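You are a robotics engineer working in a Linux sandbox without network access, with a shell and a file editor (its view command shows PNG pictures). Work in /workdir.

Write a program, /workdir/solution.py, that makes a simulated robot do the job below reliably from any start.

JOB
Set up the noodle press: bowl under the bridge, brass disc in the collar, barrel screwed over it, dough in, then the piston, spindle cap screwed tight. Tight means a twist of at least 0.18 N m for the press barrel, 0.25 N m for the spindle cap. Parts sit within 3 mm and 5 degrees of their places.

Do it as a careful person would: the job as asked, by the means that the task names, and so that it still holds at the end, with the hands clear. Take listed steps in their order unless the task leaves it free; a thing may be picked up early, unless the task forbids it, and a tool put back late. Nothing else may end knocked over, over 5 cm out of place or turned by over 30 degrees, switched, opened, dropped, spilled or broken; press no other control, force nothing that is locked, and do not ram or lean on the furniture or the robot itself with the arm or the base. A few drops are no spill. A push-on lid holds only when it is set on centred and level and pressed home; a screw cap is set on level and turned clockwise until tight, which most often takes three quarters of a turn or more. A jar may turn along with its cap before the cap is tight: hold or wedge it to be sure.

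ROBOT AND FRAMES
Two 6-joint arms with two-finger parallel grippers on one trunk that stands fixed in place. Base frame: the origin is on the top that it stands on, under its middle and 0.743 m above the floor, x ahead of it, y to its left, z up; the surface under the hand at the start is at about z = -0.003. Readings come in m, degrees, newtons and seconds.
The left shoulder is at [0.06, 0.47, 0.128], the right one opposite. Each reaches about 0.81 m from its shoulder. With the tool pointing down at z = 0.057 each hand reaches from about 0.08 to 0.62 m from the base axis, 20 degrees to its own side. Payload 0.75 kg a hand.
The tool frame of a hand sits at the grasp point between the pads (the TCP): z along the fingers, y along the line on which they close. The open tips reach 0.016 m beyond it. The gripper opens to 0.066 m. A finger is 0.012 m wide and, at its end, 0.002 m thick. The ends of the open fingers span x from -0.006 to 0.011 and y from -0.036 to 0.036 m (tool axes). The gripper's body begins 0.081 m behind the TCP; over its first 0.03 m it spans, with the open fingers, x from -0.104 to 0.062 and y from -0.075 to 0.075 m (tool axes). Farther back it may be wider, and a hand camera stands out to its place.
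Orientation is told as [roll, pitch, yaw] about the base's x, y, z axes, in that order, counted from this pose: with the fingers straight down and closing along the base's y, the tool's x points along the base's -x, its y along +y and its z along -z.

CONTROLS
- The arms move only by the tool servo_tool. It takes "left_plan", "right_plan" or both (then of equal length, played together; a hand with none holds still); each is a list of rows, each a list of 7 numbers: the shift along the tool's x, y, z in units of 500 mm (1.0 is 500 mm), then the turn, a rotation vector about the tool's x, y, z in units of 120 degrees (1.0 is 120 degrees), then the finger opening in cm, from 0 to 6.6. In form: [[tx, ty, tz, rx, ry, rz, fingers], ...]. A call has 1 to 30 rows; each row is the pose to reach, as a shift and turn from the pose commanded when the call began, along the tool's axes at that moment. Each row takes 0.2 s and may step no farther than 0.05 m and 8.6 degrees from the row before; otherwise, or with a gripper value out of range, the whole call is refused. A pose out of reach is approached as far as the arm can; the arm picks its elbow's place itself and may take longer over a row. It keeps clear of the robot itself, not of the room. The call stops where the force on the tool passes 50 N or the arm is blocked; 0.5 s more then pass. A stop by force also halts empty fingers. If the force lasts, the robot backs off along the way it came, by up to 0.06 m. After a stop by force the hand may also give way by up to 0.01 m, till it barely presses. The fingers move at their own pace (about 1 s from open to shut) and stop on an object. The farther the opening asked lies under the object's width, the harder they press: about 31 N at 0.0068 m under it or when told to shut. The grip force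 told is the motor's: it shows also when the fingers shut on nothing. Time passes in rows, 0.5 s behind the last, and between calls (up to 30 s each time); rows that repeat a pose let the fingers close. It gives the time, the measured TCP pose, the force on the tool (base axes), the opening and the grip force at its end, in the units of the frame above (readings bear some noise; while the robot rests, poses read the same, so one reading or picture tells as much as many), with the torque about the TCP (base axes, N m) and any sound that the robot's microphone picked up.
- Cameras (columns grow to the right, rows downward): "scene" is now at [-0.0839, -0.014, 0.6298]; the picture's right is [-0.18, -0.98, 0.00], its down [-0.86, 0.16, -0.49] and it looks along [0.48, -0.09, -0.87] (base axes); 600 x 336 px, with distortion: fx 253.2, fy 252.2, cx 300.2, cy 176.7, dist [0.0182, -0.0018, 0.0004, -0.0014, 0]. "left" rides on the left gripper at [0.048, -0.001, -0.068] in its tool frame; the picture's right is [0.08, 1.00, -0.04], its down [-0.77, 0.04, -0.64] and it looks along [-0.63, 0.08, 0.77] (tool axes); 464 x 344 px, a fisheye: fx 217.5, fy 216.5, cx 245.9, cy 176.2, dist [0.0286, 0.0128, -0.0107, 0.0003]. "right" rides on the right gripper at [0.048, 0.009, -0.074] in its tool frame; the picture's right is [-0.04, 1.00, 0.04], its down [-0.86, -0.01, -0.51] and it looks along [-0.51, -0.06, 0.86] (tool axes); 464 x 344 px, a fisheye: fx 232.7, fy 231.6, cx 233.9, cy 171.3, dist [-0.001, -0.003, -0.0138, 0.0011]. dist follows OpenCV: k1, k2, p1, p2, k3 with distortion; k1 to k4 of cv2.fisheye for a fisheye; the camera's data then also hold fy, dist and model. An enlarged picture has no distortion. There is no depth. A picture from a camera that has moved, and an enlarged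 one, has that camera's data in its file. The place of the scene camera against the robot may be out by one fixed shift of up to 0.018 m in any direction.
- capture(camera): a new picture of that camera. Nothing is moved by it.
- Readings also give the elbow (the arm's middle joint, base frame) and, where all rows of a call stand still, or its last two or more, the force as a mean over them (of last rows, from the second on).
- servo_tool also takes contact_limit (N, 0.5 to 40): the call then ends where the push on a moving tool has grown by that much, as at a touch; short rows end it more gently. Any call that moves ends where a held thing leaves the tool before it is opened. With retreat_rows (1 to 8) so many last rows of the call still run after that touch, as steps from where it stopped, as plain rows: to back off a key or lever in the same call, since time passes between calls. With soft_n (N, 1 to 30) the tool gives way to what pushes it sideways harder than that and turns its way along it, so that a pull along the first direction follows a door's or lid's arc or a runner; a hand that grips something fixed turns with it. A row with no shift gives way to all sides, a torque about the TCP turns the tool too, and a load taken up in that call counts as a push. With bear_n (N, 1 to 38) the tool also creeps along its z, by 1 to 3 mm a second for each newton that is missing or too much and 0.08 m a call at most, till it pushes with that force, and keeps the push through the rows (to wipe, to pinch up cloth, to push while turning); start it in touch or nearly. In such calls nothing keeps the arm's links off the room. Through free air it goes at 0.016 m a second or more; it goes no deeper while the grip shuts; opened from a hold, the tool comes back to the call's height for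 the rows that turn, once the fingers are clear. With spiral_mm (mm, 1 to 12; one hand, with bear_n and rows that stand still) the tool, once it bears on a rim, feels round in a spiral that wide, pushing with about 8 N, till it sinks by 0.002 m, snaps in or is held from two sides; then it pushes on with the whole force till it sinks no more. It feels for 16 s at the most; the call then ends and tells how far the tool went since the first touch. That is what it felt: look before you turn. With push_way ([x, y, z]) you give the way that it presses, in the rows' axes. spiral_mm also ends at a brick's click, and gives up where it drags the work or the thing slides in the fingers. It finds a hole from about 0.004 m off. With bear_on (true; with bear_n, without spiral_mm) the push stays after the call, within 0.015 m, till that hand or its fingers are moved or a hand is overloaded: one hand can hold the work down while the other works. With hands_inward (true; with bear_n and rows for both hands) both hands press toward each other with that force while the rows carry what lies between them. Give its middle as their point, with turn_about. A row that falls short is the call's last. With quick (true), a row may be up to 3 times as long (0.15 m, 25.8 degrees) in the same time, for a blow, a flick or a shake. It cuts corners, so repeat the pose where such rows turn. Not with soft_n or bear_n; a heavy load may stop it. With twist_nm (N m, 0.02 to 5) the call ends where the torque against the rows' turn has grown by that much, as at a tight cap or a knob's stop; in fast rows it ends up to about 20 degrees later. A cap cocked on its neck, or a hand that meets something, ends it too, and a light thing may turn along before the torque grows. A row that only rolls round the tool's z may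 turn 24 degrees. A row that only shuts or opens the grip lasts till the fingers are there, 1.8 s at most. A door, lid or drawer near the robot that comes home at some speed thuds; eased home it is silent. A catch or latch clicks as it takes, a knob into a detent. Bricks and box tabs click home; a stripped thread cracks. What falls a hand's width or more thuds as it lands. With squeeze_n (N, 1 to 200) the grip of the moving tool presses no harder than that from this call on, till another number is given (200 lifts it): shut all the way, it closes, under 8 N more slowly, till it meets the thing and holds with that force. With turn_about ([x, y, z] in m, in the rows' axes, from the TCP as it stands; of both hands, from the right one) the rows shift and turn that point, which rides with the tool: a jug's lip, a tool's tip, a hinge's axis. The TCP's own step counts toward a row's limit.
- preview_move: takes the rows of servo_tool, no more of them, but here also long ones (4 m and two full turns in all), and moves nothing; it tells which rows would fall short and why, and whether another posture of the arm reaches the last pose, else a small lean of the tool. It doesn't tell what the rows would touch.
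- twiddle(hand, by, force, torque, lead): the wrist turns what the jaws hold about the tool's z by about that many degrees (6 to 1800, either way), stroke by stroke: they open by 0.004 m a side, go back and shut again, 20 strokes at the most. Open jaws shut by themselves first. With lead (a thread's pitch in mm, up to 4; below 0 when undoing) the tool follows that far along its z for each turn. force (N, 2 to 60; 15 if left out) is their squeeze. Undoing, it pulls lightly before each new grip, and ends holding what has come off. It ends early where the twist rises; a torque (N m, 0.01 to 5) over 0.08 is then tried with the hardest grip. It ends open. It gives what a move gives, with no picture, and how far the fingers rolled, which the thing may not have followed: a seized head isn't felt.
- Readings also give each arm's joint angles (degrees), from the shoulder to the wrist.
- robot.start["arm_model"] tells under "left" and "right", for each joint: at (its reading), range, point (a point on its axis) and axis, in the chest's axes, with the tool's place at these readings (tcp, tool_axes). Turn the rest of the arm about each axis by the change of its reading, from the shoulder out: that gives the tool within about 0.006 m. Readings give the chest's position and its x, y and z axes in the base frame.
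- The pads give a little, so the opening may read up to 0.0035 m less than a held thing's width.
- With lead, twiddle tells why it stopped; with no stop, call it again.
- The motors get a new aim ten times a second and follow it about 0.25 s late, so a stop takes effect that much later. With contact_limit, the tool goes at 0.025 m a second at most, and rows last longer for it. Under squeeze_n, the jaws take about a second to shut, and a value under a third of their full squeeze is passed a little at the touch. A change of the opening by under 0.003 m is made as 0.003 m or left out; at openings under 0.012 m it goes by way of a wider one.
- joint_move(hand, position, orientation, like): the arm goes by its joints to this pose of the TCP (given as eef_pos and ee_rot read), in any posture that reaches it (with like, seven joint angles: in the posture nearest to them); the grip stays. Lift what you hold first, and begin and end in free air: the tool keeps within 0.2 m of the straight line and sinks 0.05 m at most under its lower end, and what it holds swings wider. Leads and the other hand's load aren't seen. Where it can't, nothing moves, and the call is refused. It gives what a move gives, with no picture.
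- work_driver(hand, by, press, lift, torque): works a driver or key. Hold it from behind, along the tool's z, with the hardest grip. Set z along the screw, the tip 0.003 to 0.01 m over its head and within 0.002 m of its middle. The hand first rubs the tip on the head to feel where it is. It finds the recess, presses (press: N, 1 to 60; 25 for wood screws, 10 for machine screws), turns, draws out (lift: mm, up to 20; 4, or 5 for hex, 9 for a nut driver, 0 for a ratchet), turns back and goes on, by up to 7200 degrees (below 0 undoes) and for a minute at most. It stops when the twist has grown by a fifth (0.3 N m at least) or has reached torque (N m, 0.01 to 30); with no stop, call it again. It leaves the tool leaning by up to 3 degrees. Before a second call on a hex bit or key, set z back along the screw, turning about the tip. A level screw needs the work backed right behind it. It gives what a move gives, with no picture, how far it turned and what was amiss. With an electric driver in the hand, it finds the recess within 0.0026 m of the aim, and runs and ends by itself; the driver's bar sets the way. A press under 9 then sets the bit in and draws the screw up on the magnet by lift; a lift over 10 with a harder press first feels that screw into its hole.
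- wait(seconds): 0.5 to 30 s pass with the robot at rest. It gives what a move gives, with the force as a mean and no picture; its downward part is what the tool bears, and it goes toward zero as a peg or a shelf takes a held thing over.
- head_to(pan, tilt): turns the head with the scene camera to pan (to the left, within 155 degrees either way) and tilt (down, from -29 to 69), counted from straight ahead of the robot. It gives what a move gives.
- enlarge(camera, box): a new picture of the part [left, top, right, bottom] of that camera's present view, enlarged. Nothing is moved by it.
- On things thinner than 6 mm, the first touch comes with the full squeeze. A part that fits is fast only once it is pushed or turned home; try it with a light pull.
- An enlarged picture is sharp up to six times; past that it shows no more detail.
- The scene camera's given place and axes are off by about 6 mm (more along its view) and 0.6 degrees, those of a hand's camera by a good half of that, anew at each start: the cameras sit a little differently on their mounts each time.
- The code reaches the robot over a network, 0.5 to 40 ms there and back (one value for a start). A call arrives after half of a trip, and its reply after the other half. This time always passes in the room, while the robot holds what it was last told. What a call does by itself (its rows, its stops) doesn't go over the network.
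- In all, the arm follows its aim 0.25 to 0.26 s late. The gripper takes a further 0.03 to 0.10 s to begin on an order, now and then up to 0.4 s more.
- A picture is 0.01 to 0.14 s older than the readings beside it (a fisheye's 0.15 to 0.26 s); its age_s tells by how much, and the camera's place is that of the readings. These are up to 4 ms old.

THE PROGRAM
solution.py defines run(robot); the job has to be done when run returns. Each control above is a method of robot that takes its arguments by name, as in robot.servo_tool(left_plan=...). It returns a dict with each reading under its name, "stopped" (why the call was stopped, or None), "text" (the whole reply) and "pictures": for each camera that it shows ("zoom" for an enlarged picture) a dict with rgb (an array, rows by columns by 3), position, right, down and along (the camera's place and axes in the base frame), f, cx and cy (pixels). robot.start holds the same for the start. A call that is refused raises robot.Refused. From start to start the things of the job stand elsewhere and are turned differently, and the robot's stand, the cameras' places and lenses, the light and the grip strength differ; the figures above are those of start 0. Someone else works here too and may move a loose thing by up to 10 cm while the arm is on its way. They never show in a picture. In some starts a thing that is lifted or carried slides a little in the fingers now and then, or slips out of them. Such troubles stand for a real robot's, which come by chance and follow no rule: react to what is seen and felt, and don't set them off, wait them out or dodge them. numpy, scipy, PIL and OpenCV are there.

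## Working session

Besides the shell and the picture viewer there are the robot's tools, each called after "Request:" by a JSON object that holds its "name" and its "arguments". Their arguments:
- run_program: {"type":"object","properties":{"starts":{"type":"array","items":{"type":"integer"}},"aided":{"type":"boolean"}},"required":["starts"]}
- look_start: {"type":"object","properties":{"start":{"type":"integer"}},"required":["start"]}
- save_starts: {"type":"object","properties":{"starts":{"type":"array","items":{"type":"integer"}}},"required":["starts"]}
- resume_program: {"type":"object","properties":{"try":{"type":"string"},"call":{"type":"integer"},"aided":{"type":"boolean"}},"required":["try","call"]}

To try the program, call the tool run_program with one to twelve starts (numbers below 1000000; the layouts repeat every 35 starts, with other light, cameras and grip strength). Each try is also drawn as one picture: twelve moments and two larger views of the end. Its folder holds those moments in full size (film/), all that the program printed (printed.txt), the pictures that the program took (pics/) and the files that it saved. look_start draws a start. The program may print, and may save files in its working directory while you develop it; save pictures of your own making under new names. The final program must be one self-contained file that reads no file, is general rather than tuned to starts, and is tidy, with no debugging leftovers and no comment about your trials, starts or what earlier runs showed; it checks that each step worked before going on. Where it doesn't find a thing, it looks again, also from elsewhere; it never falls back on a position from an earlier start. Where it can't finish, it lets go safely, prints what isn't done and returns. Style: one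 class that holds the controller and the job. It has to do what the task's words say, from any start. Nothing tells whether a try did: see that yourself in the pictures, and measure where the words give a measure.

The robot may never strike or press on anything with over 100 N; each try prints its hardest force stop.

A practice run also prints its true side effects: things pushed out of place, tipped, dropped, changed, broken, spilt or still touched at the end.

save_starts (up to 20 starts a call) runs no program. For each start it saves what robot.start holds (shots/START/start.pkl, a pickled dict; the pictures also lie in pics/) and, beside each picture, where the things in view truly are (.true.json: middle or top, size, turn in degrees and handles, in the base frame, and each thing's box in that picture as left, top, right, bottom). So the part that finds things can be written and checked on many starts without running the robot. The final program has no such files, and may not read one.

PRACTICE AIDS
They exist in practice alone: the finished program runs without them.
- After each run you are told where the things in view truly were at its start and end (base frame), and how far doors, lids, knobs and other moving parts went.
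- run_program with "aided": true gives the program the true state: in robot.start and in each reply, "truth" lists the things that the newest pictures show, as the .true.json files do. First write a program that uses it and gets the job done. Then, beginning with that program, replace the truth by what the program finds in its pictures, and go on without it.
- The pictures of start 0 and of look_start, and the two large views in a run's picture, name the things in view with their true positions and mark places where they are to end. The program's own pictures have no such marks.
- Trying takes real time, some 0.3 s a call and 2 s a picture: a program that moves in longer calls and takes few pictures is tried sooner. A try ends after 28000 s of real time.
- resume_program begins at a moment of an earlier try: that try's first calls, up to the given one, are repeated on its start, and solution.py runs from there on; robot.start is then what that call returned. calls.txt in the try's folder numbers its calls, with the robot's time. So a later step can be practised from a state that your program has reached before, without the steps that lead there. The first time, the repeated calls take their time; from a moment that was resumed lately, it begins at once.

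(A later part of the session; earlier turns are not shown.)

```bash
cd /workdir && cat src/f_belief.py src/g_look.py
```

```text
# ---------------------------------------------------------------- the controller and the job

APPROACH = 55
BOARD = 9.7
MATCH = 0.35


class Setback(Exception):
    """A step did not work out and has to be taken up again."""


class NoodlePress:
    def __init__(self, robot):
        self.robot = robot
        self.random = np.random.default_rng(0)
        self.state, self.covariance, self.nodes = np.zeros(0), np.zeros((0, 0)), {}
        self.board = None
        self.add('size', [2.5])
        self.add('scene camera', [7, 7, 9, 0.5, 0.5, 0.5], camera_pose(robot.start['pictures']['scene']))
        self.arms = {}
        for hand, side in SIDES.items():
            tool = tool_pose(robot.start, hand)
            self.arms[hand] = Record(side=side, reading=solve(side, tool), command=solve(side, tool), opening=66,
                                     width=66, load=None)
            self.add(hand, [0.8, 1, 1, 2, 2, 2, *SLACK])
            self.add(hand + ' camera', [2.5, 2.5, 2.5, 0.3, 0.3, 0.3],
                     inverse(tool) @ camera_pose(robot.start['pictures'][hand]), hand)

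    # ------------------------------------------------------------ belief: a Kalman filter over a tree of frames

    def add(self, name, doubts, local=np.eye(4), parent=None):
        """Starts the belief about something afresh, with these standard deviations."""
        if name not in self.nodes:
            self.nodes[name] = Record(slot=slice(len(self.state), len(self.state) + len(doubts)))
            self.state, self.covariance = np.pad(self.state, (0, len(doubts))), np.pad(self.covariance, (0, len(doubts)))
        node = self.nodes[name]
        node.local, node.parent = local, parent
        self.state[node.slot] = self.covariance[node.slot] = self.covariance[:, node.slot] = 0
        self.covariance[node.slot, node.slot] = np.diag(np.square(doubts))

    def size(self):
        return 1 + self.state[0] / 100

    def joints(self, hand):
        """The true joint angles: their readings, plus fixed offsets, plus a slack that changes with the posture."""
        return self.arms[hand].reading + self.state[self.nodes[hand].slot].reshape(2, 6).sum(0)

    def frame(self, name, within=None):
        if within:
            return inverse(self.frame(within)) @ self.frame(name)
        if name in SIDES:
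            return chain(SIDES[name], self.joints(name))[0]
        node = self.nodes[name]
        local = nudged(node.local, self.state[node.slot])
        return self.frame(node.parent) @ local if node.parent else local

    def slopes(self, quantity):
        """Derivative by the state of the pose that quantity() gives."""
        state, middle = self.state, quantity()
        result = np.zeros((6, len(state)))
        for i, step in enumerate(np.eye(len(state)) * 0.01):
            self.state = state + step
            moved = quantity()
            if not np.array_equal(moved, middle):
                result[:, i] = offset(moved, middle) / 0.01
        self.state = state
        return result

    def fuse(self, slopes, surprise, information):
        """Takes in a measured pose that lies by surprise off the believed one."""
        across = self.covariance @ slopes.T
        gain = across @ information @ np.linalg.inv(np.eye(6) + slopes @ across @ information)
        self.state = self.state + gain @ surprise
        self.covariance -= gain @ across.T
        self.covariance = (self.covariance + self.covariance.T) / 2

    def attach(self, name, parent):
        """From now on the part moves with the parent."""
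        node, local = self.nodes[name], self.frame(name, parent)
        change = np.eye(len(self.state))
        change[node.slot] = self.slopes(lambda: self.frame(name, parent))
        self.covariance = change @ self.covariance @ change.T
        node.local, node.parent, self.state[node.slot] = local, parent, 0

    def loosen(self, name, shifts, turns, pivot=None):
        """Allows that a part has moved about this much along and about its parent's axes."""
        node = self.nodes[name]
        steps = np.diag(np.r_[np.ones(3) * shifts, np.ones(3) * turns])
        if pivot is not None:
            steps[3:, :3] = np.cross(np.radians(steps[3:, 3:]), self.frame(name, node.parent)[:3, 3] - pivot)
        self.covariance[node.slot, node.slot] += steps.T @ steps

    def read(self, reply):
        for hand, arm in self.arms.items():
            reading, told = solve(arm.side, tool_pose(reply, hand)), np.delete(reply[hand + '_joint angles'], 2)
            reading = reading if np.abs(reading - told).max() < 1 else told
            kept = np.exp(-0.005 - np.abs(reading - arm.reading).max() / 30)
            slack = slice(self.nodes[hand].slot.start + 6, self.nodes[hand].slot.stop)
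            self.state[slack] *= kept
            self.covariance[slack] *= kept
            self.covariance[:, slack] *= kept
            self.covariance[slack, slack] += (1 - kept ** 2) * np.diag(np.square(SLACK))
            arm.reading, arm.width = reading, 1000 * reply[hand + '_width']

    def parts(self, but=()):
        return [name for name in PARTS if name in self.nodes and name not in but]

    def points(self, name, within=None):
        return apply(self.frame(name, within), PARTS[name].skin * self.size())

    def floor(self, points, margin=0):
        """Height of the board or the table under the points."""
        inside = (np.abs(apply(inverse(self.board.frame), points)[..., :2]) < self.board.half + margin).all(-1)
        return self.board.frame[2, 3] - BOARD * ~inside

    # ------------------------------------------------------------ looking

    def snap(self, camera, points):
        """An enlarged picture round the points; None if they are out of view."""
        lens = self.robot.start['pictures'][camera]
        points = apply(inverse(self.frame(camera + ' camera')), points)
        pixels = raw_pixels(lens, points)
        per_mm = lens['f'] / np.linalg.norm(points.mean(0))
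        middle, half = (pixels.max(0) + pixels.min(0)) / 2, np.ptp(pixels, axis=0) / 2 + 8 * per_mm
        half = np.maximum(half, max(50 * per_mm, 30))
        low, high = (np.clip(middle + k * half, 0, lens['rgb'].shape[1::-1]).astype(int) for k in (-1, 1))
        if (high - low).min() < 20:
            return None
        try:
            return picture(self.robot.enlarge(camera=camera, box=np.r_[low, high].tolist())['pictures']['zoom'])
        except self.robot.Refused:
            return None

    def cover(self, eye, name, postures=None):
        """A function that tells which points the arms and the other parts hide from the eye."""
        postures = {hand: self.joints(hand) for hand in SIDES} | (postures or {})
        balls = np.vstack([arm_balls(arm.side, postures[hand], arm.width) for hand, arm in self.arms.items()])
        others = [(other, inverse(self.frame(other)) / self.size()) for other in self.parts(but=[name])]

        def covered(points):
            result = behind_balls(balls, points, eye, 2)
            for other, inward in others:
                ends, start = apply(inward, points), apply(inward, eye)
                near = ~result & passes_near(PARTS[other].skin, ends, start)
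                if near.any():
                    result[near] = hidden(PARTS[other].shape, ends[near], start)
            return result
        return covered

    def sighting(self, camera, name):
        """The pose in a camera's frame at which a part of nominal size would look like the real one."""
        return scaled(self.frame(name, camera + ' camera'), 1 / self.size())

    def measure(self, camera, view, name):
        """Fits a part to a picture near where it is believed to be, and takes that in if it matches."""
        eye, size = self.frame(camera + ' camera'), self.size()
        covered = self.cover(eye[:3, 3], name)
        view.covered = lambda points: covered(apply(eye, points * size))
        guess, slopes = self.sighting(camera, name), self.slopes(lambda: self.sighting(camera, name))
        spread = slopes @ self.covariance @ slopes.T
        fit = locate(view, PARTS[name].shape, guess, spread, self.random)
        if fit.score >= MATCH:
            surprise = offset(fit.place, guess)
            information = fit.information @ np.linalg.inv(np.eye(6) + 0.15 ** 2 * fit.information)
            fit.oddness = surprise @ information @ np.linalg.solve(np.eye(6) + spread @ information, surprise)
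            if fit.oddness > 25:
                self.loosen(name, np.linalg.norm(surprise[:3]), np.linalg.norm(surprise[3:]))
            self.fuse(slopes, surprise, information)
        return fit

    def look(self, camera, *names, margin=0):
        """Measures parts in one picture and returns those that it showed."""
        points = np.vstack([self.points(name)[::7] for name in names])
        view = self.snap(camera, points + margin * unit(points - points.mean(0)))
        return [name for name in names if view and self.measure(camera, view, name).score >= MATCH]

    def vantages(self, hand, centre):
        """Postures in which a hand's camera has a point in view, ahead of the fingertips."""
        found = []
        for bearing, dip, roll, distance in grid(range(0, 360, 20), (25, 45, 70), (0, 90, 180, 270), (110, 180, 280)):
            tool = shift(centre) @ spin(bearing * Z) @ spin((90 + dip) * Y) @ spin(roll * Z) @ shift(-25, 0, -distance)
            joints = solve(SIDES[hand], tool)
            if leeway(joints) > 8:
                found.append(Record(joints=joints, dip=dip, distance=distance, eye=apply(tool, (50, 0, -72))))
        return found

    def calibrate(self, hand):
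        """Looks at the stand from postures that differ widely, which shows how arm and camera are off."""
        choices, taken, seen = self.vantages(hand, self.points('stand').mean(0)), [], 0
        room = self.room(hand)
        choices = [c.joints for c in choices if c.dip > 30 and self.clearance(hand, room, c.joints) > 40]
        for _ in range(6):
            here = self.joints(hand)
            taken.append(max(choices, key=lambda joints: -0.4 * np.abs(joints - here).max() + min(
                [np.abs(joints - other).clip(max=80).sum() for other in taken], default=0)))
            self.travel(hand, taken[-1])
            seen += len(self.look(hand, 'stand', margin=15 if seen else 45))
            if seen == 3:
                return
        raise Setback('the stand is not seen')

    def watch(self, hand, centre, names):
        """Takes a free hand to where its camera shows the parts well from the side."""
        room, here, rated = self.room(hand), self.joints(hand), []

        def effort(choice):
            return choice.distance / 200 + choice.dip / 60 + np.abs(choice.joints - here).max() / 150
        for choice in sorted(self.vantages(hand, centre), key=effort):
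            if len(rated) < 12 and self.clearance(hand, room, choice.joints) > 35:
                blocked = [self.cover(choice.eye, name, {hand: choice.joints})(self.points(name)[::11]).mean()
                           for name in names]
                rated.append((effort(choice) + 3 * sum(blocked), choice.joints))
        if rated:
            self.travel(hand, min(rated, key=lambda item: item[0])[1])
```

```bash
cd /workdir && cat src/h_move.py src/i_job.py src/j_screw.py
```

```text
    # ------------------------------------------------------------ moving

    def room(self, hand, but=(), partner=True):
        """What a hand has to keep clear of."""
        other = self.arms[OTHER[hand]]
        posture = self.joints(OTHER[hand]) if partner else PARKED
        names = self.parts(but=[*but, self.arms[hand].load])
        return Record(tree=cKDTree(np.vstack([self.points(name) for name in names] + [TRUNK[:1, :3]])),
                      robot=np.vstack([TRUNK, arm_balls(other.side, posture, other.width)]))

    def clearance(self, hand, room, joints, opening=66, load=None):
        """The least gap round an arm in a posture; load are the points of what it holds, in the tool's frame."""
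        balls = arm_balls(SIDES[hand], joints, opening)
        if load is not None:
            balls = np.vstack([balls, np.c_[apply(chain(SIDES[hand], joints)[0], load), np.full(len(load), 3)]])
        centres = balls[:, :3]
        gaps = [room.tree.query(centres, distance_upper_bound=90)[0], centres[:, 2] - self.floor(centres, 4),
                (cdist(centres, room.robot[:, :3]) - room.robot[:, 3]).min(1) - 15]
        return (np.min(gaps, 0) - balls[:, 3]).min()

    def play(self, hand, path, touching=False, **options):
        """Runs an arm through true postures, each joint led by its friction; returns why it was stopped."""
        arm = self.arms[hand]
        path = np.array(path) - self.joints(hand) + arm.reading
        for piece in np.array_split(path, 1 + (len(path) - 1) // 29):
            origin, before, run, rows = inverse(chain(arm.side, arm.command)[0]), arm.reading, np.zeros(6), []
            for joints in piece:
                step = np.where(np.abs(joints - before) > 0.06, joints - before, 0)
                run, before = np.where(run * step < 0, step, run + step), before + step
                arm.command = np.where(step != 0, joints + FRICTION * np.sign(step), arm.command)
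                row = origin @ chain(arm.side, arm.command)[0]
                rows.append(np.r_[row[:3, 3] / 500, turn_vector(row) / 120, arm.opening / 10].tolist())
            reply = self.robot.servo_tool(**{hand + '_plan': rows + rows[-1:]}, **options)
            self.read(reply)
            if reply['stopped']:
                arm.command = arm.reading
                return reply['stopped']
            if not touching:
                lead = np.clip(arm.command - arm.reading, -FRICTION, FRICTION)
                arm.command = arm.reading + np.where(np.abs(run) > 0.4, FRICTION * np.sign(run), lead)
        return None

    def steps(self, hand, postures):
        """Postures close enough together to be rows, along straight lines between the given ones."""
        path = []
        for a, b in zip(postures, postures[1:]):
            tools = [chain(SIDES[hand], joints)[0] for joints in np.linspace(a, b, 7)]
            moves = np.array([offset(*pair) for pair in zip(tools, tools[1:])]).reshape(-1, 2, 3)
            path += list(np.linspace(a, b, 2 + int(6 * (np.linalg.norm(moves, axis=2) / [30, 6]).max()))[1:])
        return path

    def travel(self, hand, goal):
        """Moves an arm to a posture through free air."""
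        arm, start, room = self.arms[hand], self.joints(hand), self.room(hand)
        if np.abs(goal - start).max() < 0.5:
            return
        load = self.points(arm.load, hand)[::9] if arm.load else None

        def gap(joints):
            return self.clearance(hand, room, joints, max(arm.width, arm.opening), load)
        ends = [(start, gap(start) - 2), (goal, gap(goal) - 2)]
        routes = [[start, goal]]
        for _ in range(150):
            bulge = self.random.uniform([-30, -50, -40, 0, -20, 0], [30, 0, 40, 0, 20, 0]) * self.random.uniform(0.2, 1)
            shares = np.sort(self.random.uniform(-0.2, 1.2, self.random.integers(1, 3)).clip(0, 1))
            routes.append([start, *((start + s * (goal - start) + bulge).clip(LOWEST, HIGHEST) for s in shares), goal])
        routes.sort(key=lambda route: np.linalg.norm(np.diff(route, axis=0), axis=1).sum())
        for margin, route in itertools.product((35, 15), routes):
            path = self.steps(hand, route)
            if all(gap(joints) > min(margin, *(least + 0.7 * np.abs(joints - end)[:3].max() for end, least in ends))
                   for joints in self.random.permutation(path)):
                return self.expect(not self.play(hand, path), 'a move was stopped')
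        raise Setback('there is no free way')

    def reach(self, hand, tool, stride=20, touching=False):
        """Moves the tool straight to a pose."""
        start = self.frame(hand)
        move = offset(tool, start)
        count = 1 + int(max(np.linalg.norm(move[:3]) / stride, np.linalg.norm(move[3:]) / 5))
        path = [solve(SIDES[hand], nudged(start, move * (i + 1) / count)) for i in range(count)]
        self.expect(min(map(leeway, path)) > -6, 'a pose is out of reach')
        self.expect(not self.play(hand, path, touching), 'a move was stopped')

    def settle(self, hand, tool, spot, onward):
        """Brings a spot of the tool exactly to where it is in a pose, from which the tool will go onward.

        The joints stick and jump, so only those are moved that promise a gain, and each takes a run-up.
        """
        side, weights = SIDES[hand], np.array([1, 1, 1, 0.7, 0.7, 0.7])

        def miss(joints):
            error = offset(tool @ shift(spot), chain(side, joints)[0] @ shift(spot))
            return weights * (error - np.r_[0.75 * onward * (error[:3] @ onward), 0, 0, 0])
        run_up = RUN_UP * np.where(solve(side, shift(5 * onward) @ tool) > solve(side, tool), 1, -1)
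        for _ in range(7):
            here = self.joints(hand)
            slopes = np.array([miss(here) - miss(here + step) for step in np.eye(6)]).T
            choices = []
            for used in grid(*[(0, 1)] * 6):
                change = used * np.linalg.lstsq(slopes * used, miss(here), rcond=None)[0]
                left = np.square(miss(here + change)).sum() + np.square(slopes * used * SCATTER).sum()
                choices.append((left, used, change))
            _, used, change = min(choices, key=lambda choice: choice[0])
            if not used.any() or np.linalg.norm(miss(here)) < 0.6:
                return
            self.expect(not self.play(hand, self.steps(hand, [here, here + change - used * run_up, here + change])),
                        'a move was stopped')

    def grip(self, hand, opening, **options):
        self.arms[hand].opening = float(np.clip(opening, 0, 66))
        rows = [[0, 0, 0, 0, 0, 0, self.arms[hand].opening / 10]] * 3
        self.read(self.robot.servo_tool(**{hand + '_plan': rows}, **options))

    def park(self, hand):
        self.arms[hand].opening = 66
        if np.abs(self.joints(hand) - PARKED).max() > 5:
            self.travel(hand, PARKED)

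    @staticmethod
    def expect(condition, otherwise):
        if not condition:
            raise Setback(otherwise)

    # ------------------------------------------------------------ planning grips

    def seat(self, name, above=0):
        return self.frame(PARTS[name].base) @ shift(0, 0, (PARTS[name].seat + above) * self.size())

    def span(self, name, spare):
        """The opening that leaves this much to spare on either side of a part."""
        return min(66, PARTS[name].width * self.size() + 2 * spare)

    def strain(self, hand, room, tool, opening, rise):
        """How awkward it is to work at a tool pose, to rise from it and to back off; None if that can't be done."""
        postures = [solve(SIDES[hand], tool)]
        if leeway(postures[0]) < 0:
            return None
        postures += [solve(SIDES[hand], tool @ shift(0, 0, -back)) for back in (15, APPROACH)]
        postures.append(solve(SIDES[hand], shift(0, 0, rise) @ tool))
        free = min(map(leeway, postures))
        if free < 0 or np.ptp(postures, axis=0).max() > 45:
            return None
        gap = min(self.clearance(hand, room, joints, opening) for joints in postures[:2])
        if gap < -1:
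            return None
        return 3 * np.exp(-gap / 2) + np.exp(-free / 8) + np.square(postures[0][[3, 5]] / 180).sum()

    def holds(self, name, place, rise, present=False):
        """For each hand and lean, the easiest way to hold a part at a place."""
        best = {}
        for hand in SIDES:
            room = self.room(hand, but=[] if present else [name], partner=False)
            for (lean, grip), bearing in itertools.product(PARTS[name].grips.items(), PARTS[name].spins):
                grip = spin(bearing * Z) @ scaled(grip, self.size())
                cost = self.strain(hand, room, place @ grip, self.span(name, 7 if present else 4), rise)
                if cost is not None and cost < best.get((hand, lean), Record(cost=np.inf)).cost:
                    best[hand, lean] = Record(hand=hand, grip=grip, cost=cost)
        return best

    @staticmethod
    def leg(takes, puts):
        """The cheapest hold that serves at both ends of a carry, with its cost."""
        return min(((take.cost + puts[key].cost + (key[1] / 40) ** 2, take) for key, take in takes.items() if key in puts),
                   key=lambda item: item[0], default=(np.inf, None))

    # ------------------------------------------------------------ handling

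    def pick(self, name, hold):
        hand, arm = hold.hand, self.arms[hold.hand]
        arm.opening = 66
        self.travel(hand, solve(arm.side, self.frame(name) @ hold.grip @ shift(0, 0, -APPROACH)))
        self.loosen(name, 1, 1)
        self.expect(self.look(hand, name, margin=15), f'the {name} is not where it was')
        arm.opening = self.span(name, 7)
        self.reach(hand, self.frame(name) @ hold.grip @ shift(0, 0, -32))
        self.expect(self.look(hand, name), f'the {name} is not where it was')
        tool = self.frame(name) @ hold.grip
        self.settle(hand, tool @ shift(0, 0, -28), 10 * Z, tool[:3, 2])
        self.reach(hand, tool, stride=7)
        self.grip(hand, 0, squeeze_n=PARTS[name].squeeze)
        self.attach(name, hand)
        arm.load = name
        self.reach(hand, shift(0, 0, 40) @ self.frame(hand), stride=10)
        self.loosen(name, 1.5, 4, pivot=10 * Z)
        self.expect(self.look(hand, name, margin=10), f'the {name} is not in the hand')

    def carry(self, hand, place, rise):
        """Brings the held part to rise above a place, turned as suits the arm; returns that turn."""
        name, room, here = self.arms[hand].load, self.room(hand, partner=False), self.joints(hand)
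        grip, rated = self.frame(hand, name), []
        for bearing in PARTS[name].spins:
            tool = place @ spin(bearing * Z) @ grip
            cost = self.strain(hand, room, shift(0, 0, 2) @ tool, self.span(name, 4), rise)
            if cost is not None:
                joints = solve(SIDES[hand], shift(rise * place[:3, 2]) @ tool)
                rated.append((cost + np.abs(joints - here).max() / 200, bearing, joints))
        self.expect(rated, f'the {name} is held awkwardly')
        _, bearing, joints = min(rated)
        self.travel(hand, joints)
        return spin(bearing * Z)

    def insert(self, hand):
        name, other = self.arms[hand].load, OTHER[hand]
        facts = PARTS[name]
        turned = self.carry(hand, self.seat(name, facts.drop), facts.entry - facts.drop + 30)

        def aim(above):
            return self.seat(name, above) @ turned @ self.frame(hand, name)
        self.watch(other, self.seat(name, facts.entry)[:3, 3], [name, facts.base])
        for above in (10, 4):
            self.loosen(name, 0.3, 0.5, pivot=10 * Z)
            for camera in (other, hand):
                self.look(camera, facts.base, name)
            if above > 5:
                self.reach(hand, aim(facts.entry + above), stride=8)
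        self.settle(hand, aim(facts.entry + 5), self.frame(name, hand)[:3, 3], -self.seat(name)[:3, 2])
        self.look(other, facts.base, name)
        self.reach(hand, aim(facts.drop - 2), stride=4, touching=True)
        self.look(other, facts.base, name)
        self.release(hand, facts.base)
        for camera in (other, hand):
            self.look(camera, facts.base, name)

    def release(self, hand, onto):
        arm = self.arms[hand]
        name, arm.load = arm.load, None
        self.attach(name, onto)
        self.grip(hand, self.span(name, 4), squeeze_n=200)
        self.loosen(name, 2, 2)
        self.reach(hand, self.frame(hand) @ shift(0, 0, -APPROACH), stride=10)

    # ------------------------------------------------------------ screwing

    def plan_stroke(self, name):
        """The hand and the grips, 6 degrees apart, of the best clockwise stroke on a part that stands on its thread.

        The barrel is pinched, so a leaning hand swings round it. The cap's bar is only driven by the fingers' edges,
        so a leaning hand just rolls.
        """
        place, rated = self.frame(name), []
        centre = shift(0, 0, PARTS[name].turned_at * self.size())
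        for hand in SIDES:
            room = self.room(hand, but=[name], partner=False)
            x, y, _ = -apply(inverse(place), shoulder(SIDES[hand]))
            for lean in (0, 10, 20, 30):
                tilt, run, before = spin((180 - lean) * Y), [], None
                for step in range(0, 720, 6):
                    if name == 'cap':
                        grip = centre @ spin(np.degrees(np.arctan2(y, x)) * Z) @ tilt @ spin(step * Z)
                    else:
                        grip = centre @ spin(-step * Z) @ tilt
                    joints, back = (solve(SIDES[hand], place @ grip @ shift(0, 0, -d)) for d in (0, 28))
                    if min(leeway(joints), leeway(back)) < 0 or self.clearance(hand, room, joints) < 5:
                        run = []
                        continue
                    run = run + [grip] if run and np.abs(joints - before).max() < 20 else [grip]
                    before = joints
                    rated.append((len(run) - lean / 2, hand, run))
        self.expect(rated, f'the {name} is out of reach')
        return max(rated, key=lambda item: item[0])[1:]
```

```bash
cd /workdir && cat dev/mk.py dev/tail.py dev/e1.py dev/e2.py dev/e3.py dev/ov.py
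```

```text
# mk.py [exp.py [checkpoint.pkl]] : builds solution.py
import sys,glob,base64,zlib
s=''.join(open(f).read() for f in sorted(glob.glob('/workdir/src/*.py')))
if len(sys.argv)>1: s+=open('/workdir/dev/tail.py').read()+open(sys.argv[1]).read()
if len(sys.argv)>2: s+='\nCK=%r\n'%base64.b64encode(zlib.compress(open(sys.argv[2],'rb').read())).decode()
compile(s,'solution.py','exec'); open('/workdir/solution.py','w').write(s); print(s.count('\n'),'lines',len(s))


import pickle,time,traceback,os
np.set_printoptions(suppress=True,precision=2,linewidth=200)
TRUE={'noodle press stand':'stand','blue-rimmed bowl':'bowl','press bridge':'bridge','brass noodle disc':'disc','rice dough roll':'dough','green piston':'piston','press barrel':'barrel','spindle cap':'cap','slotted steel disc':'spare disc'}
def tpose(t):
    c=np.array(t['centre'])*1000; R=turn(t['yaw']*Z)
    if t['tilt']>45: R=R@turn(t['tilt']*X)
    return pose(R,c-R[:,2]*t['size'][2]*500)
class Spy:
    def __init__(s,r): s._r=r; s.start=r.start; s.Refused=r.Refused; s.n=0; s.z=-1; s.truth={}; s.last=r.start; s.t=0; s.take(r.start)
    def take(s,r):
        s.fresh=set()
        for t in r.get('truth') or []: s.truth[TRUE.get(t['name'],t['name'])]=t; s.fresh.add(TRUE.get(t['name']))
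        if 'left_width' in r: s.last=r; s.t=r['time']
    def __getattr__(s,k):
        def f(**kw):
            s.n+=1; s.z+=k=='enlarge'; r=getattr(s._r,k)(**kw); s.take(r)
            if r.get('stopped'): LOG('STOPPED',s.n,r['stopped'])
            if k=='servo_tool':
                x=[l for l in r['text'].split('\n') if l and not l.startswith(('time','left_','right_','chest','head','left joints','right joints'))]
                if x: LOG('TEXT',s.n,x)
            return r
        return f
LOGF=[]
def LOG(*a):
    if not LOGF: LOGF.append(open('log.txt','w'))
    import re; print(re.sub(' +',' ',' '.join(map(str,a))).replace('[ ','[').replace(' ]',']'),file=LOGF[0],flush=True)
class Dev(NoodlePress):
    def __init__(s,robot):
        s.fits=[]; s.moves=[]; s.t0=time.time(); super().__init__(Spy(robot))
    def err(s,name):
        t=s.robot.truth.get(name)
        if not t or name not in s.robot.fresh: return ''
        T=s.frame(name); c=apply(T,[0,0,PARTS[name].skin[:,2].max()/2*s.size()])
        return f"err {c-np.array(t['centre'])*1000} tilt {angle(T[:3,2],Z):.1f}/{t['tilt']}"
    def measure(s,camera,view,name,*a,**k):
        g=s.sighting(camera,name); t0=time.process_time()
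        sl=s.slopes(lambda:s.sighting(camera,name)); sp=sl@s.covariance@sl.T
        snap=pickle.dumps({k:getattr(s,k) for k in('state','nodes','arms','board')})
        f=super().measure(camera,view,name,*a,**k)
        LOG(f'  {s.robot.n} look {camera} {name} sc {f.score:.2f}',*([f'sh {f.share:.2f} odd {getattr(f,"oddness",-1):.0f} d',offset(f.place,g).round(1)] if f.score else []),s.err(name),f'{time.process_time()-t0:.2f}s')
        s.fits.append(dict(n=s.robot.n,z=s.robot.z,camera=camera,name=name,guess=g,spread=sp,fit=vars(f),focal=view.focal,centre=view.centre,snap=snap,truth=s.robot.truth.get(name),px=trace(view,PARTS[name].shape,f.place if f.score else g).pixels.astype(np.float32)))
        return f
    def play(s,hand,path,touching=False,**k):
        a=s.arms[hand]; q0=a.reading; want=path[-1]-s.joints(hand)+a.reading; c0=a.command
        r=super().play(hand,path,touching,**k)
        e=offset(chain(a.side,a.reading)[0],chain(a.side,want)[0]); m=offset(chain(a.side,want)[0],chain(a.side,q0)[0])
        LOG(f'  {s.robot.n} move {hand} n{len(path)} t{s.robot.t}',m[:3].round(1),'miss',e.round(1),'F',s.robot.last[hand+'_contact_force'],'Mz',s.robot.last[hand+'_ft_torque'][2],'w',round(a.width,1),k or '')
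        s.moves.append(dict(h=hand,q0=q0,want=want,q=a.reading,c0=c0,c=a.command,n=len(path),touching=touching,load=a.load,F=s.robot.last[hand+'_contact_force'],M=s.robot.last[hand+'_ft_torque'],call=s.robot.n))
        return r
    def settle(s,hand,tool,spot,onward):
        n=s.robot.n; super().settle(hand,tool,spot,onward); LOG(f'  {s.robot.n} settled in {s.robot.n-n}',offset(s.frame(hand)@shift(spot),tool@shift(spot)).round(1))
    def grip(s,hand,opening,**k):
        r=super().grip(hand,opening,**k); LOG(f'  {s.robot.n} grip {hand} {opening:.1f} ->',s.arms[hand].width,s.robot.last[hand+'_grip_force']); return r
    def cheat(s):
        for n,t in s.robot.truth.items():
            if n in PARTS: s.add(n,[3,3,3,2,2,2],tpose(t))
        b=s.robot.truth['blue board']; s.board=Record(frame=pose(turn(b['yaw']*Z),np.array(b['centre'])*1000+[0,0,b['size'][2]*500]),half=np.array(b['size'][:2])*500)
    def note(s,*a): LOG(f'== {s.robot.n} t{s.robot.t} real{time.time()-s.t0:.0f} cpu{time.process_time():.0f}',*a)
    def checkpoint(s,tag):
        s.note('checkpoint',tag); pickle.dump(({k:v for k,v in vars(s).items() if k not in('robot','fits','moves','t0')},{c:{k:(v if k!='rgb' else np.zeros(v.shape,np.uint8)) for k,v in p.items()} for c,p in s.robot.start['pictures'].items()},s.robot.n),open(f'ck_{s.robot.n}_{tag}.pkl','wb'))
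    def save(s): pickle.dump(s.fits,open('fits.pkl','wb')); pickle.dump(s.moves,open('moves.pkl','wb'))
def tr(s,*names):
    s.robot.capture(camera='scene'); LOG('   truth',[(n,(np.array(s.robot.truth[n]['centre'])*1000).round().tolist(),s.robot.truth[n]['yaw'],s.robot.truth[n]['tilt']) for n in names if n in s.robot.fresh])
def restore(robot):
    import base64,zlib
    d,p,n=pickle.loads(zlib.decompress(base64.b64decode(CK))); s=Dev.__new__(Dev); vars(s).update(d); s.fits=[]; s.moves=[]; s.t0=time.time()
    s.robot=Spy(robot); s.robot.n=n; s.robot.start={**robot.start,'pictures':p}; return s
def run(robot):
    s=restore(robot) if 'CK' in globals() else Dev(robot)
    try: main(s)
    except Exception: LOG(traceback.format_exc()); print(traceback.format_exc()[-600:])
    s.note('end'); s.save()
def main(s):
    s.cheat()
    for h in SIDES: s.feel_friction(h); s.note(h,s.arms[h].friction)
    for h in SIDES: s.park(h)
    for h in SIDES:
        s.calibrate(h); s.park(h); s.note(h,s.size(),s.state[s.nodes[h].slot],s.state[s.nodes[h+' camera'].slot],np.sqrt(np.diag(s.covariance))[s.nodes[h+' camera'].slot])
    for name in ('bowl','bridge','disc','barrel'):
        s.checkpoint(name); f=PARTS[name]
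        cost,hold=s.leg(s.holds(name,s.frame(name),40,True),s.holds(name,s.seat(name,f.drop),f.entry-f.drop+30)); s.note(name,cost,hold and hold.hand)
        s.park(OTHER[hold.hand]); s.pick(name,hold); s.insert(hold.hand)
    s.checkpoint('screw')
def main(s):
    s.cheat(); h='right'; a=s.arms[h]; s.park('left'); rng=np.random.default_rng(1); out={}
    T=shift(250,-40,190)@spin(60*Z)@spin(170*Y); q=solve(1,T); s.travel(h,q)
    way=np.array([1,1,1,1,-1,1.])
    P={'a':[.6,0],'b':[1,1,0],'c':[.8,.8,.55,.3,.1,0],'d':[.5,.5,.25,0],'e':[1.5,1.5,1,.5,0]}
    for k,p in P.items():
        E=[]
        for i in range(11):
            g=q+rng.normal(size=6)*.1; s.play(h,[g-way*x for x in p]); E.append(s.joints(h)-g)
        E=np.array(E[2:]); print(k,E.std(0),np.cumsum(E,0).std(0))
    D=[]
    for i in range(12):
        s.play(h,[q-way*x for x in P['d']]); s.play(h,[q-way*x for x in P['d']]); A=s.frame(h)
        d,st=((4,2),(4,5),(12,3),(12,7))[i//3]
        s.reach(h,shift(0,0,-d)@A,stride=st); print(d,st,offset(s.frame(h),shift(0,0,-d)@A),offset(A,T)[:3])
        D.append(a.reading-np.delete(s.robot.last[h+'_joint angles'],2))
    print(np.mean(D,0),np.std(D,0),solve(1,shift(0,0,-10)@T)-q)
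def main(s):
    name='cap'; h,G=s.plan_stroke(name); o=OTHER[h]; s.note(h,len(G),angle(G[0][:3,2],-Z))
    L=20
    x,y,_=-apply(inverse(s.frame(name)),shoulder(SIDES[h])); c=G[0][:3,3]; K=shift(c)@spin(-L*np.cross(Z,unit(np.array([x,y,0]))))@shift(-c)
    G=[s.frame(name,'barrel')@K@g for g in G]
    s.park(o); first=True
    for k in range(7):
        bar=s.frame(name,'barrel')[:3,0]; i=min(range(30),key=lambda i:abs(G[i][:3,1]@bar))
        def tool(j): return pose((s.frame('barrel')@G[j])[:3,:3],apply(s.frame(name),[0,0,100*s.size()]))
        s.arms[h].opening=26
        if first: s.travel(h,solve(SIDES[h],tool(i)@shift(0,0,-40))); s.watch(o,s.frame(name)[:3,3],[name,'barrel']); first=False
        s.play(h,s.steps(h,[s.joints(h),solve(SIDES[h],tool(i)@shift(0,0,-28))]))
        s.look(o,'bridge','barrel',name); s.look(h,name); LOG(s.frame(name,'barrel')[:3,3]/s.size(),s.robot.truth[name]['yaw'],s.robot.truth['stand']['yaw'])
        s.settle(h,tool(i)@shift(0,0,-28),10*Z,tool(i)[:3,2]); s.reach(h,tool(i),stride=7); A=s.frame(h)
        if k==4: s.checkpoint('last')
        for a in range(i,len(G),12):
            r=s.play(h,[solve(SIDES[h],tool(j)) for j in range(a,min(a+12,len(G)))],touching=True,twist_nm=.38); tr(s,name,'stand')
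            if r: break
        done=turn_vector(inverse(A)@s.frame(h))[2]%360
        if r: s.reach(h,s.frame(h)@spin(-15*Z))
        s.reach(h,s.frame(h)@shift(0,0,-30),stride=10)
        s.attach(name,'barrel'); s.nodes[name].local=s.nodes[name].local@spin(-(done-35)*Z)@shift(0,0,-done/180); s.loosen(name,[.1,.1,.5],[.2,.2,10]); s.loosen('stand',1,1); s.loosen('bridge',.5,.5)
        s.look(o,'bridge','barrel',name); s.look(h,name)
        if r: break
    LOG(s.frame(name,'barrel')[:3,3]/s.size(),s.robot.truth[name]['yaw']); s.park(o); s.park(h)
# ov.py run first last [cols scale]: overlays of the fits
import sys,pickle,glob,cv2,numpy as np
sys.path.insert(0,'/workdir/dev'); from mont import mont
run=sorted(glob.glob('/workdir/runs/'+sys.argv[1]+'*'))[0]; F=pickle.load(open(run+'/fits.pkl','rb'))
ns=sorted({f['n'] for f in F}); ns=[n for n in ns if int(sys.argv[2])<=n<=int(sys.argv[3])] if ',' not in sys.argv[2] else [int(x) for x in sys.argv[2].split(',') if x]
cols=int(sys.argv[4]) if len(sys.argv)>4 else 4; k=float(sys.argv[5]) if len(sys.argv)>5 else .85
ims=[];lab=[]; ZF=sorted(glob.glob(run+'/pics/*_zoom.png'),key=lambda f:int(f.split('/')[-1].split('_')[0]))
for n in ns:
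    im=cv2.resize(cv2.imread(ZF[[f['z'] for f in F if f['n']==n][0]]),None,fx=k,fy=k,interpolation=cv2.INTER_AREA if k<1 else cv2.INTER_CUBIC); l=str(n)
    for f in F:
        if f['n']==n:
            for u in f['px']: cv2.circle(im,tuple((((u+.5)*k-.5)*16).astype(int)),10,(0,255,0) if 'oddness' in f['fit'] else (255,0,255),-1,cv2.LINE_AA,4)
            l+=f" {f['name']} {f['fit']['score']:.2f}"; c=f['camera']
    ims.append(im); lab.append(l+' '+c)
mont(ims,'/workdir/view/a.png',cols,1,lab)
```

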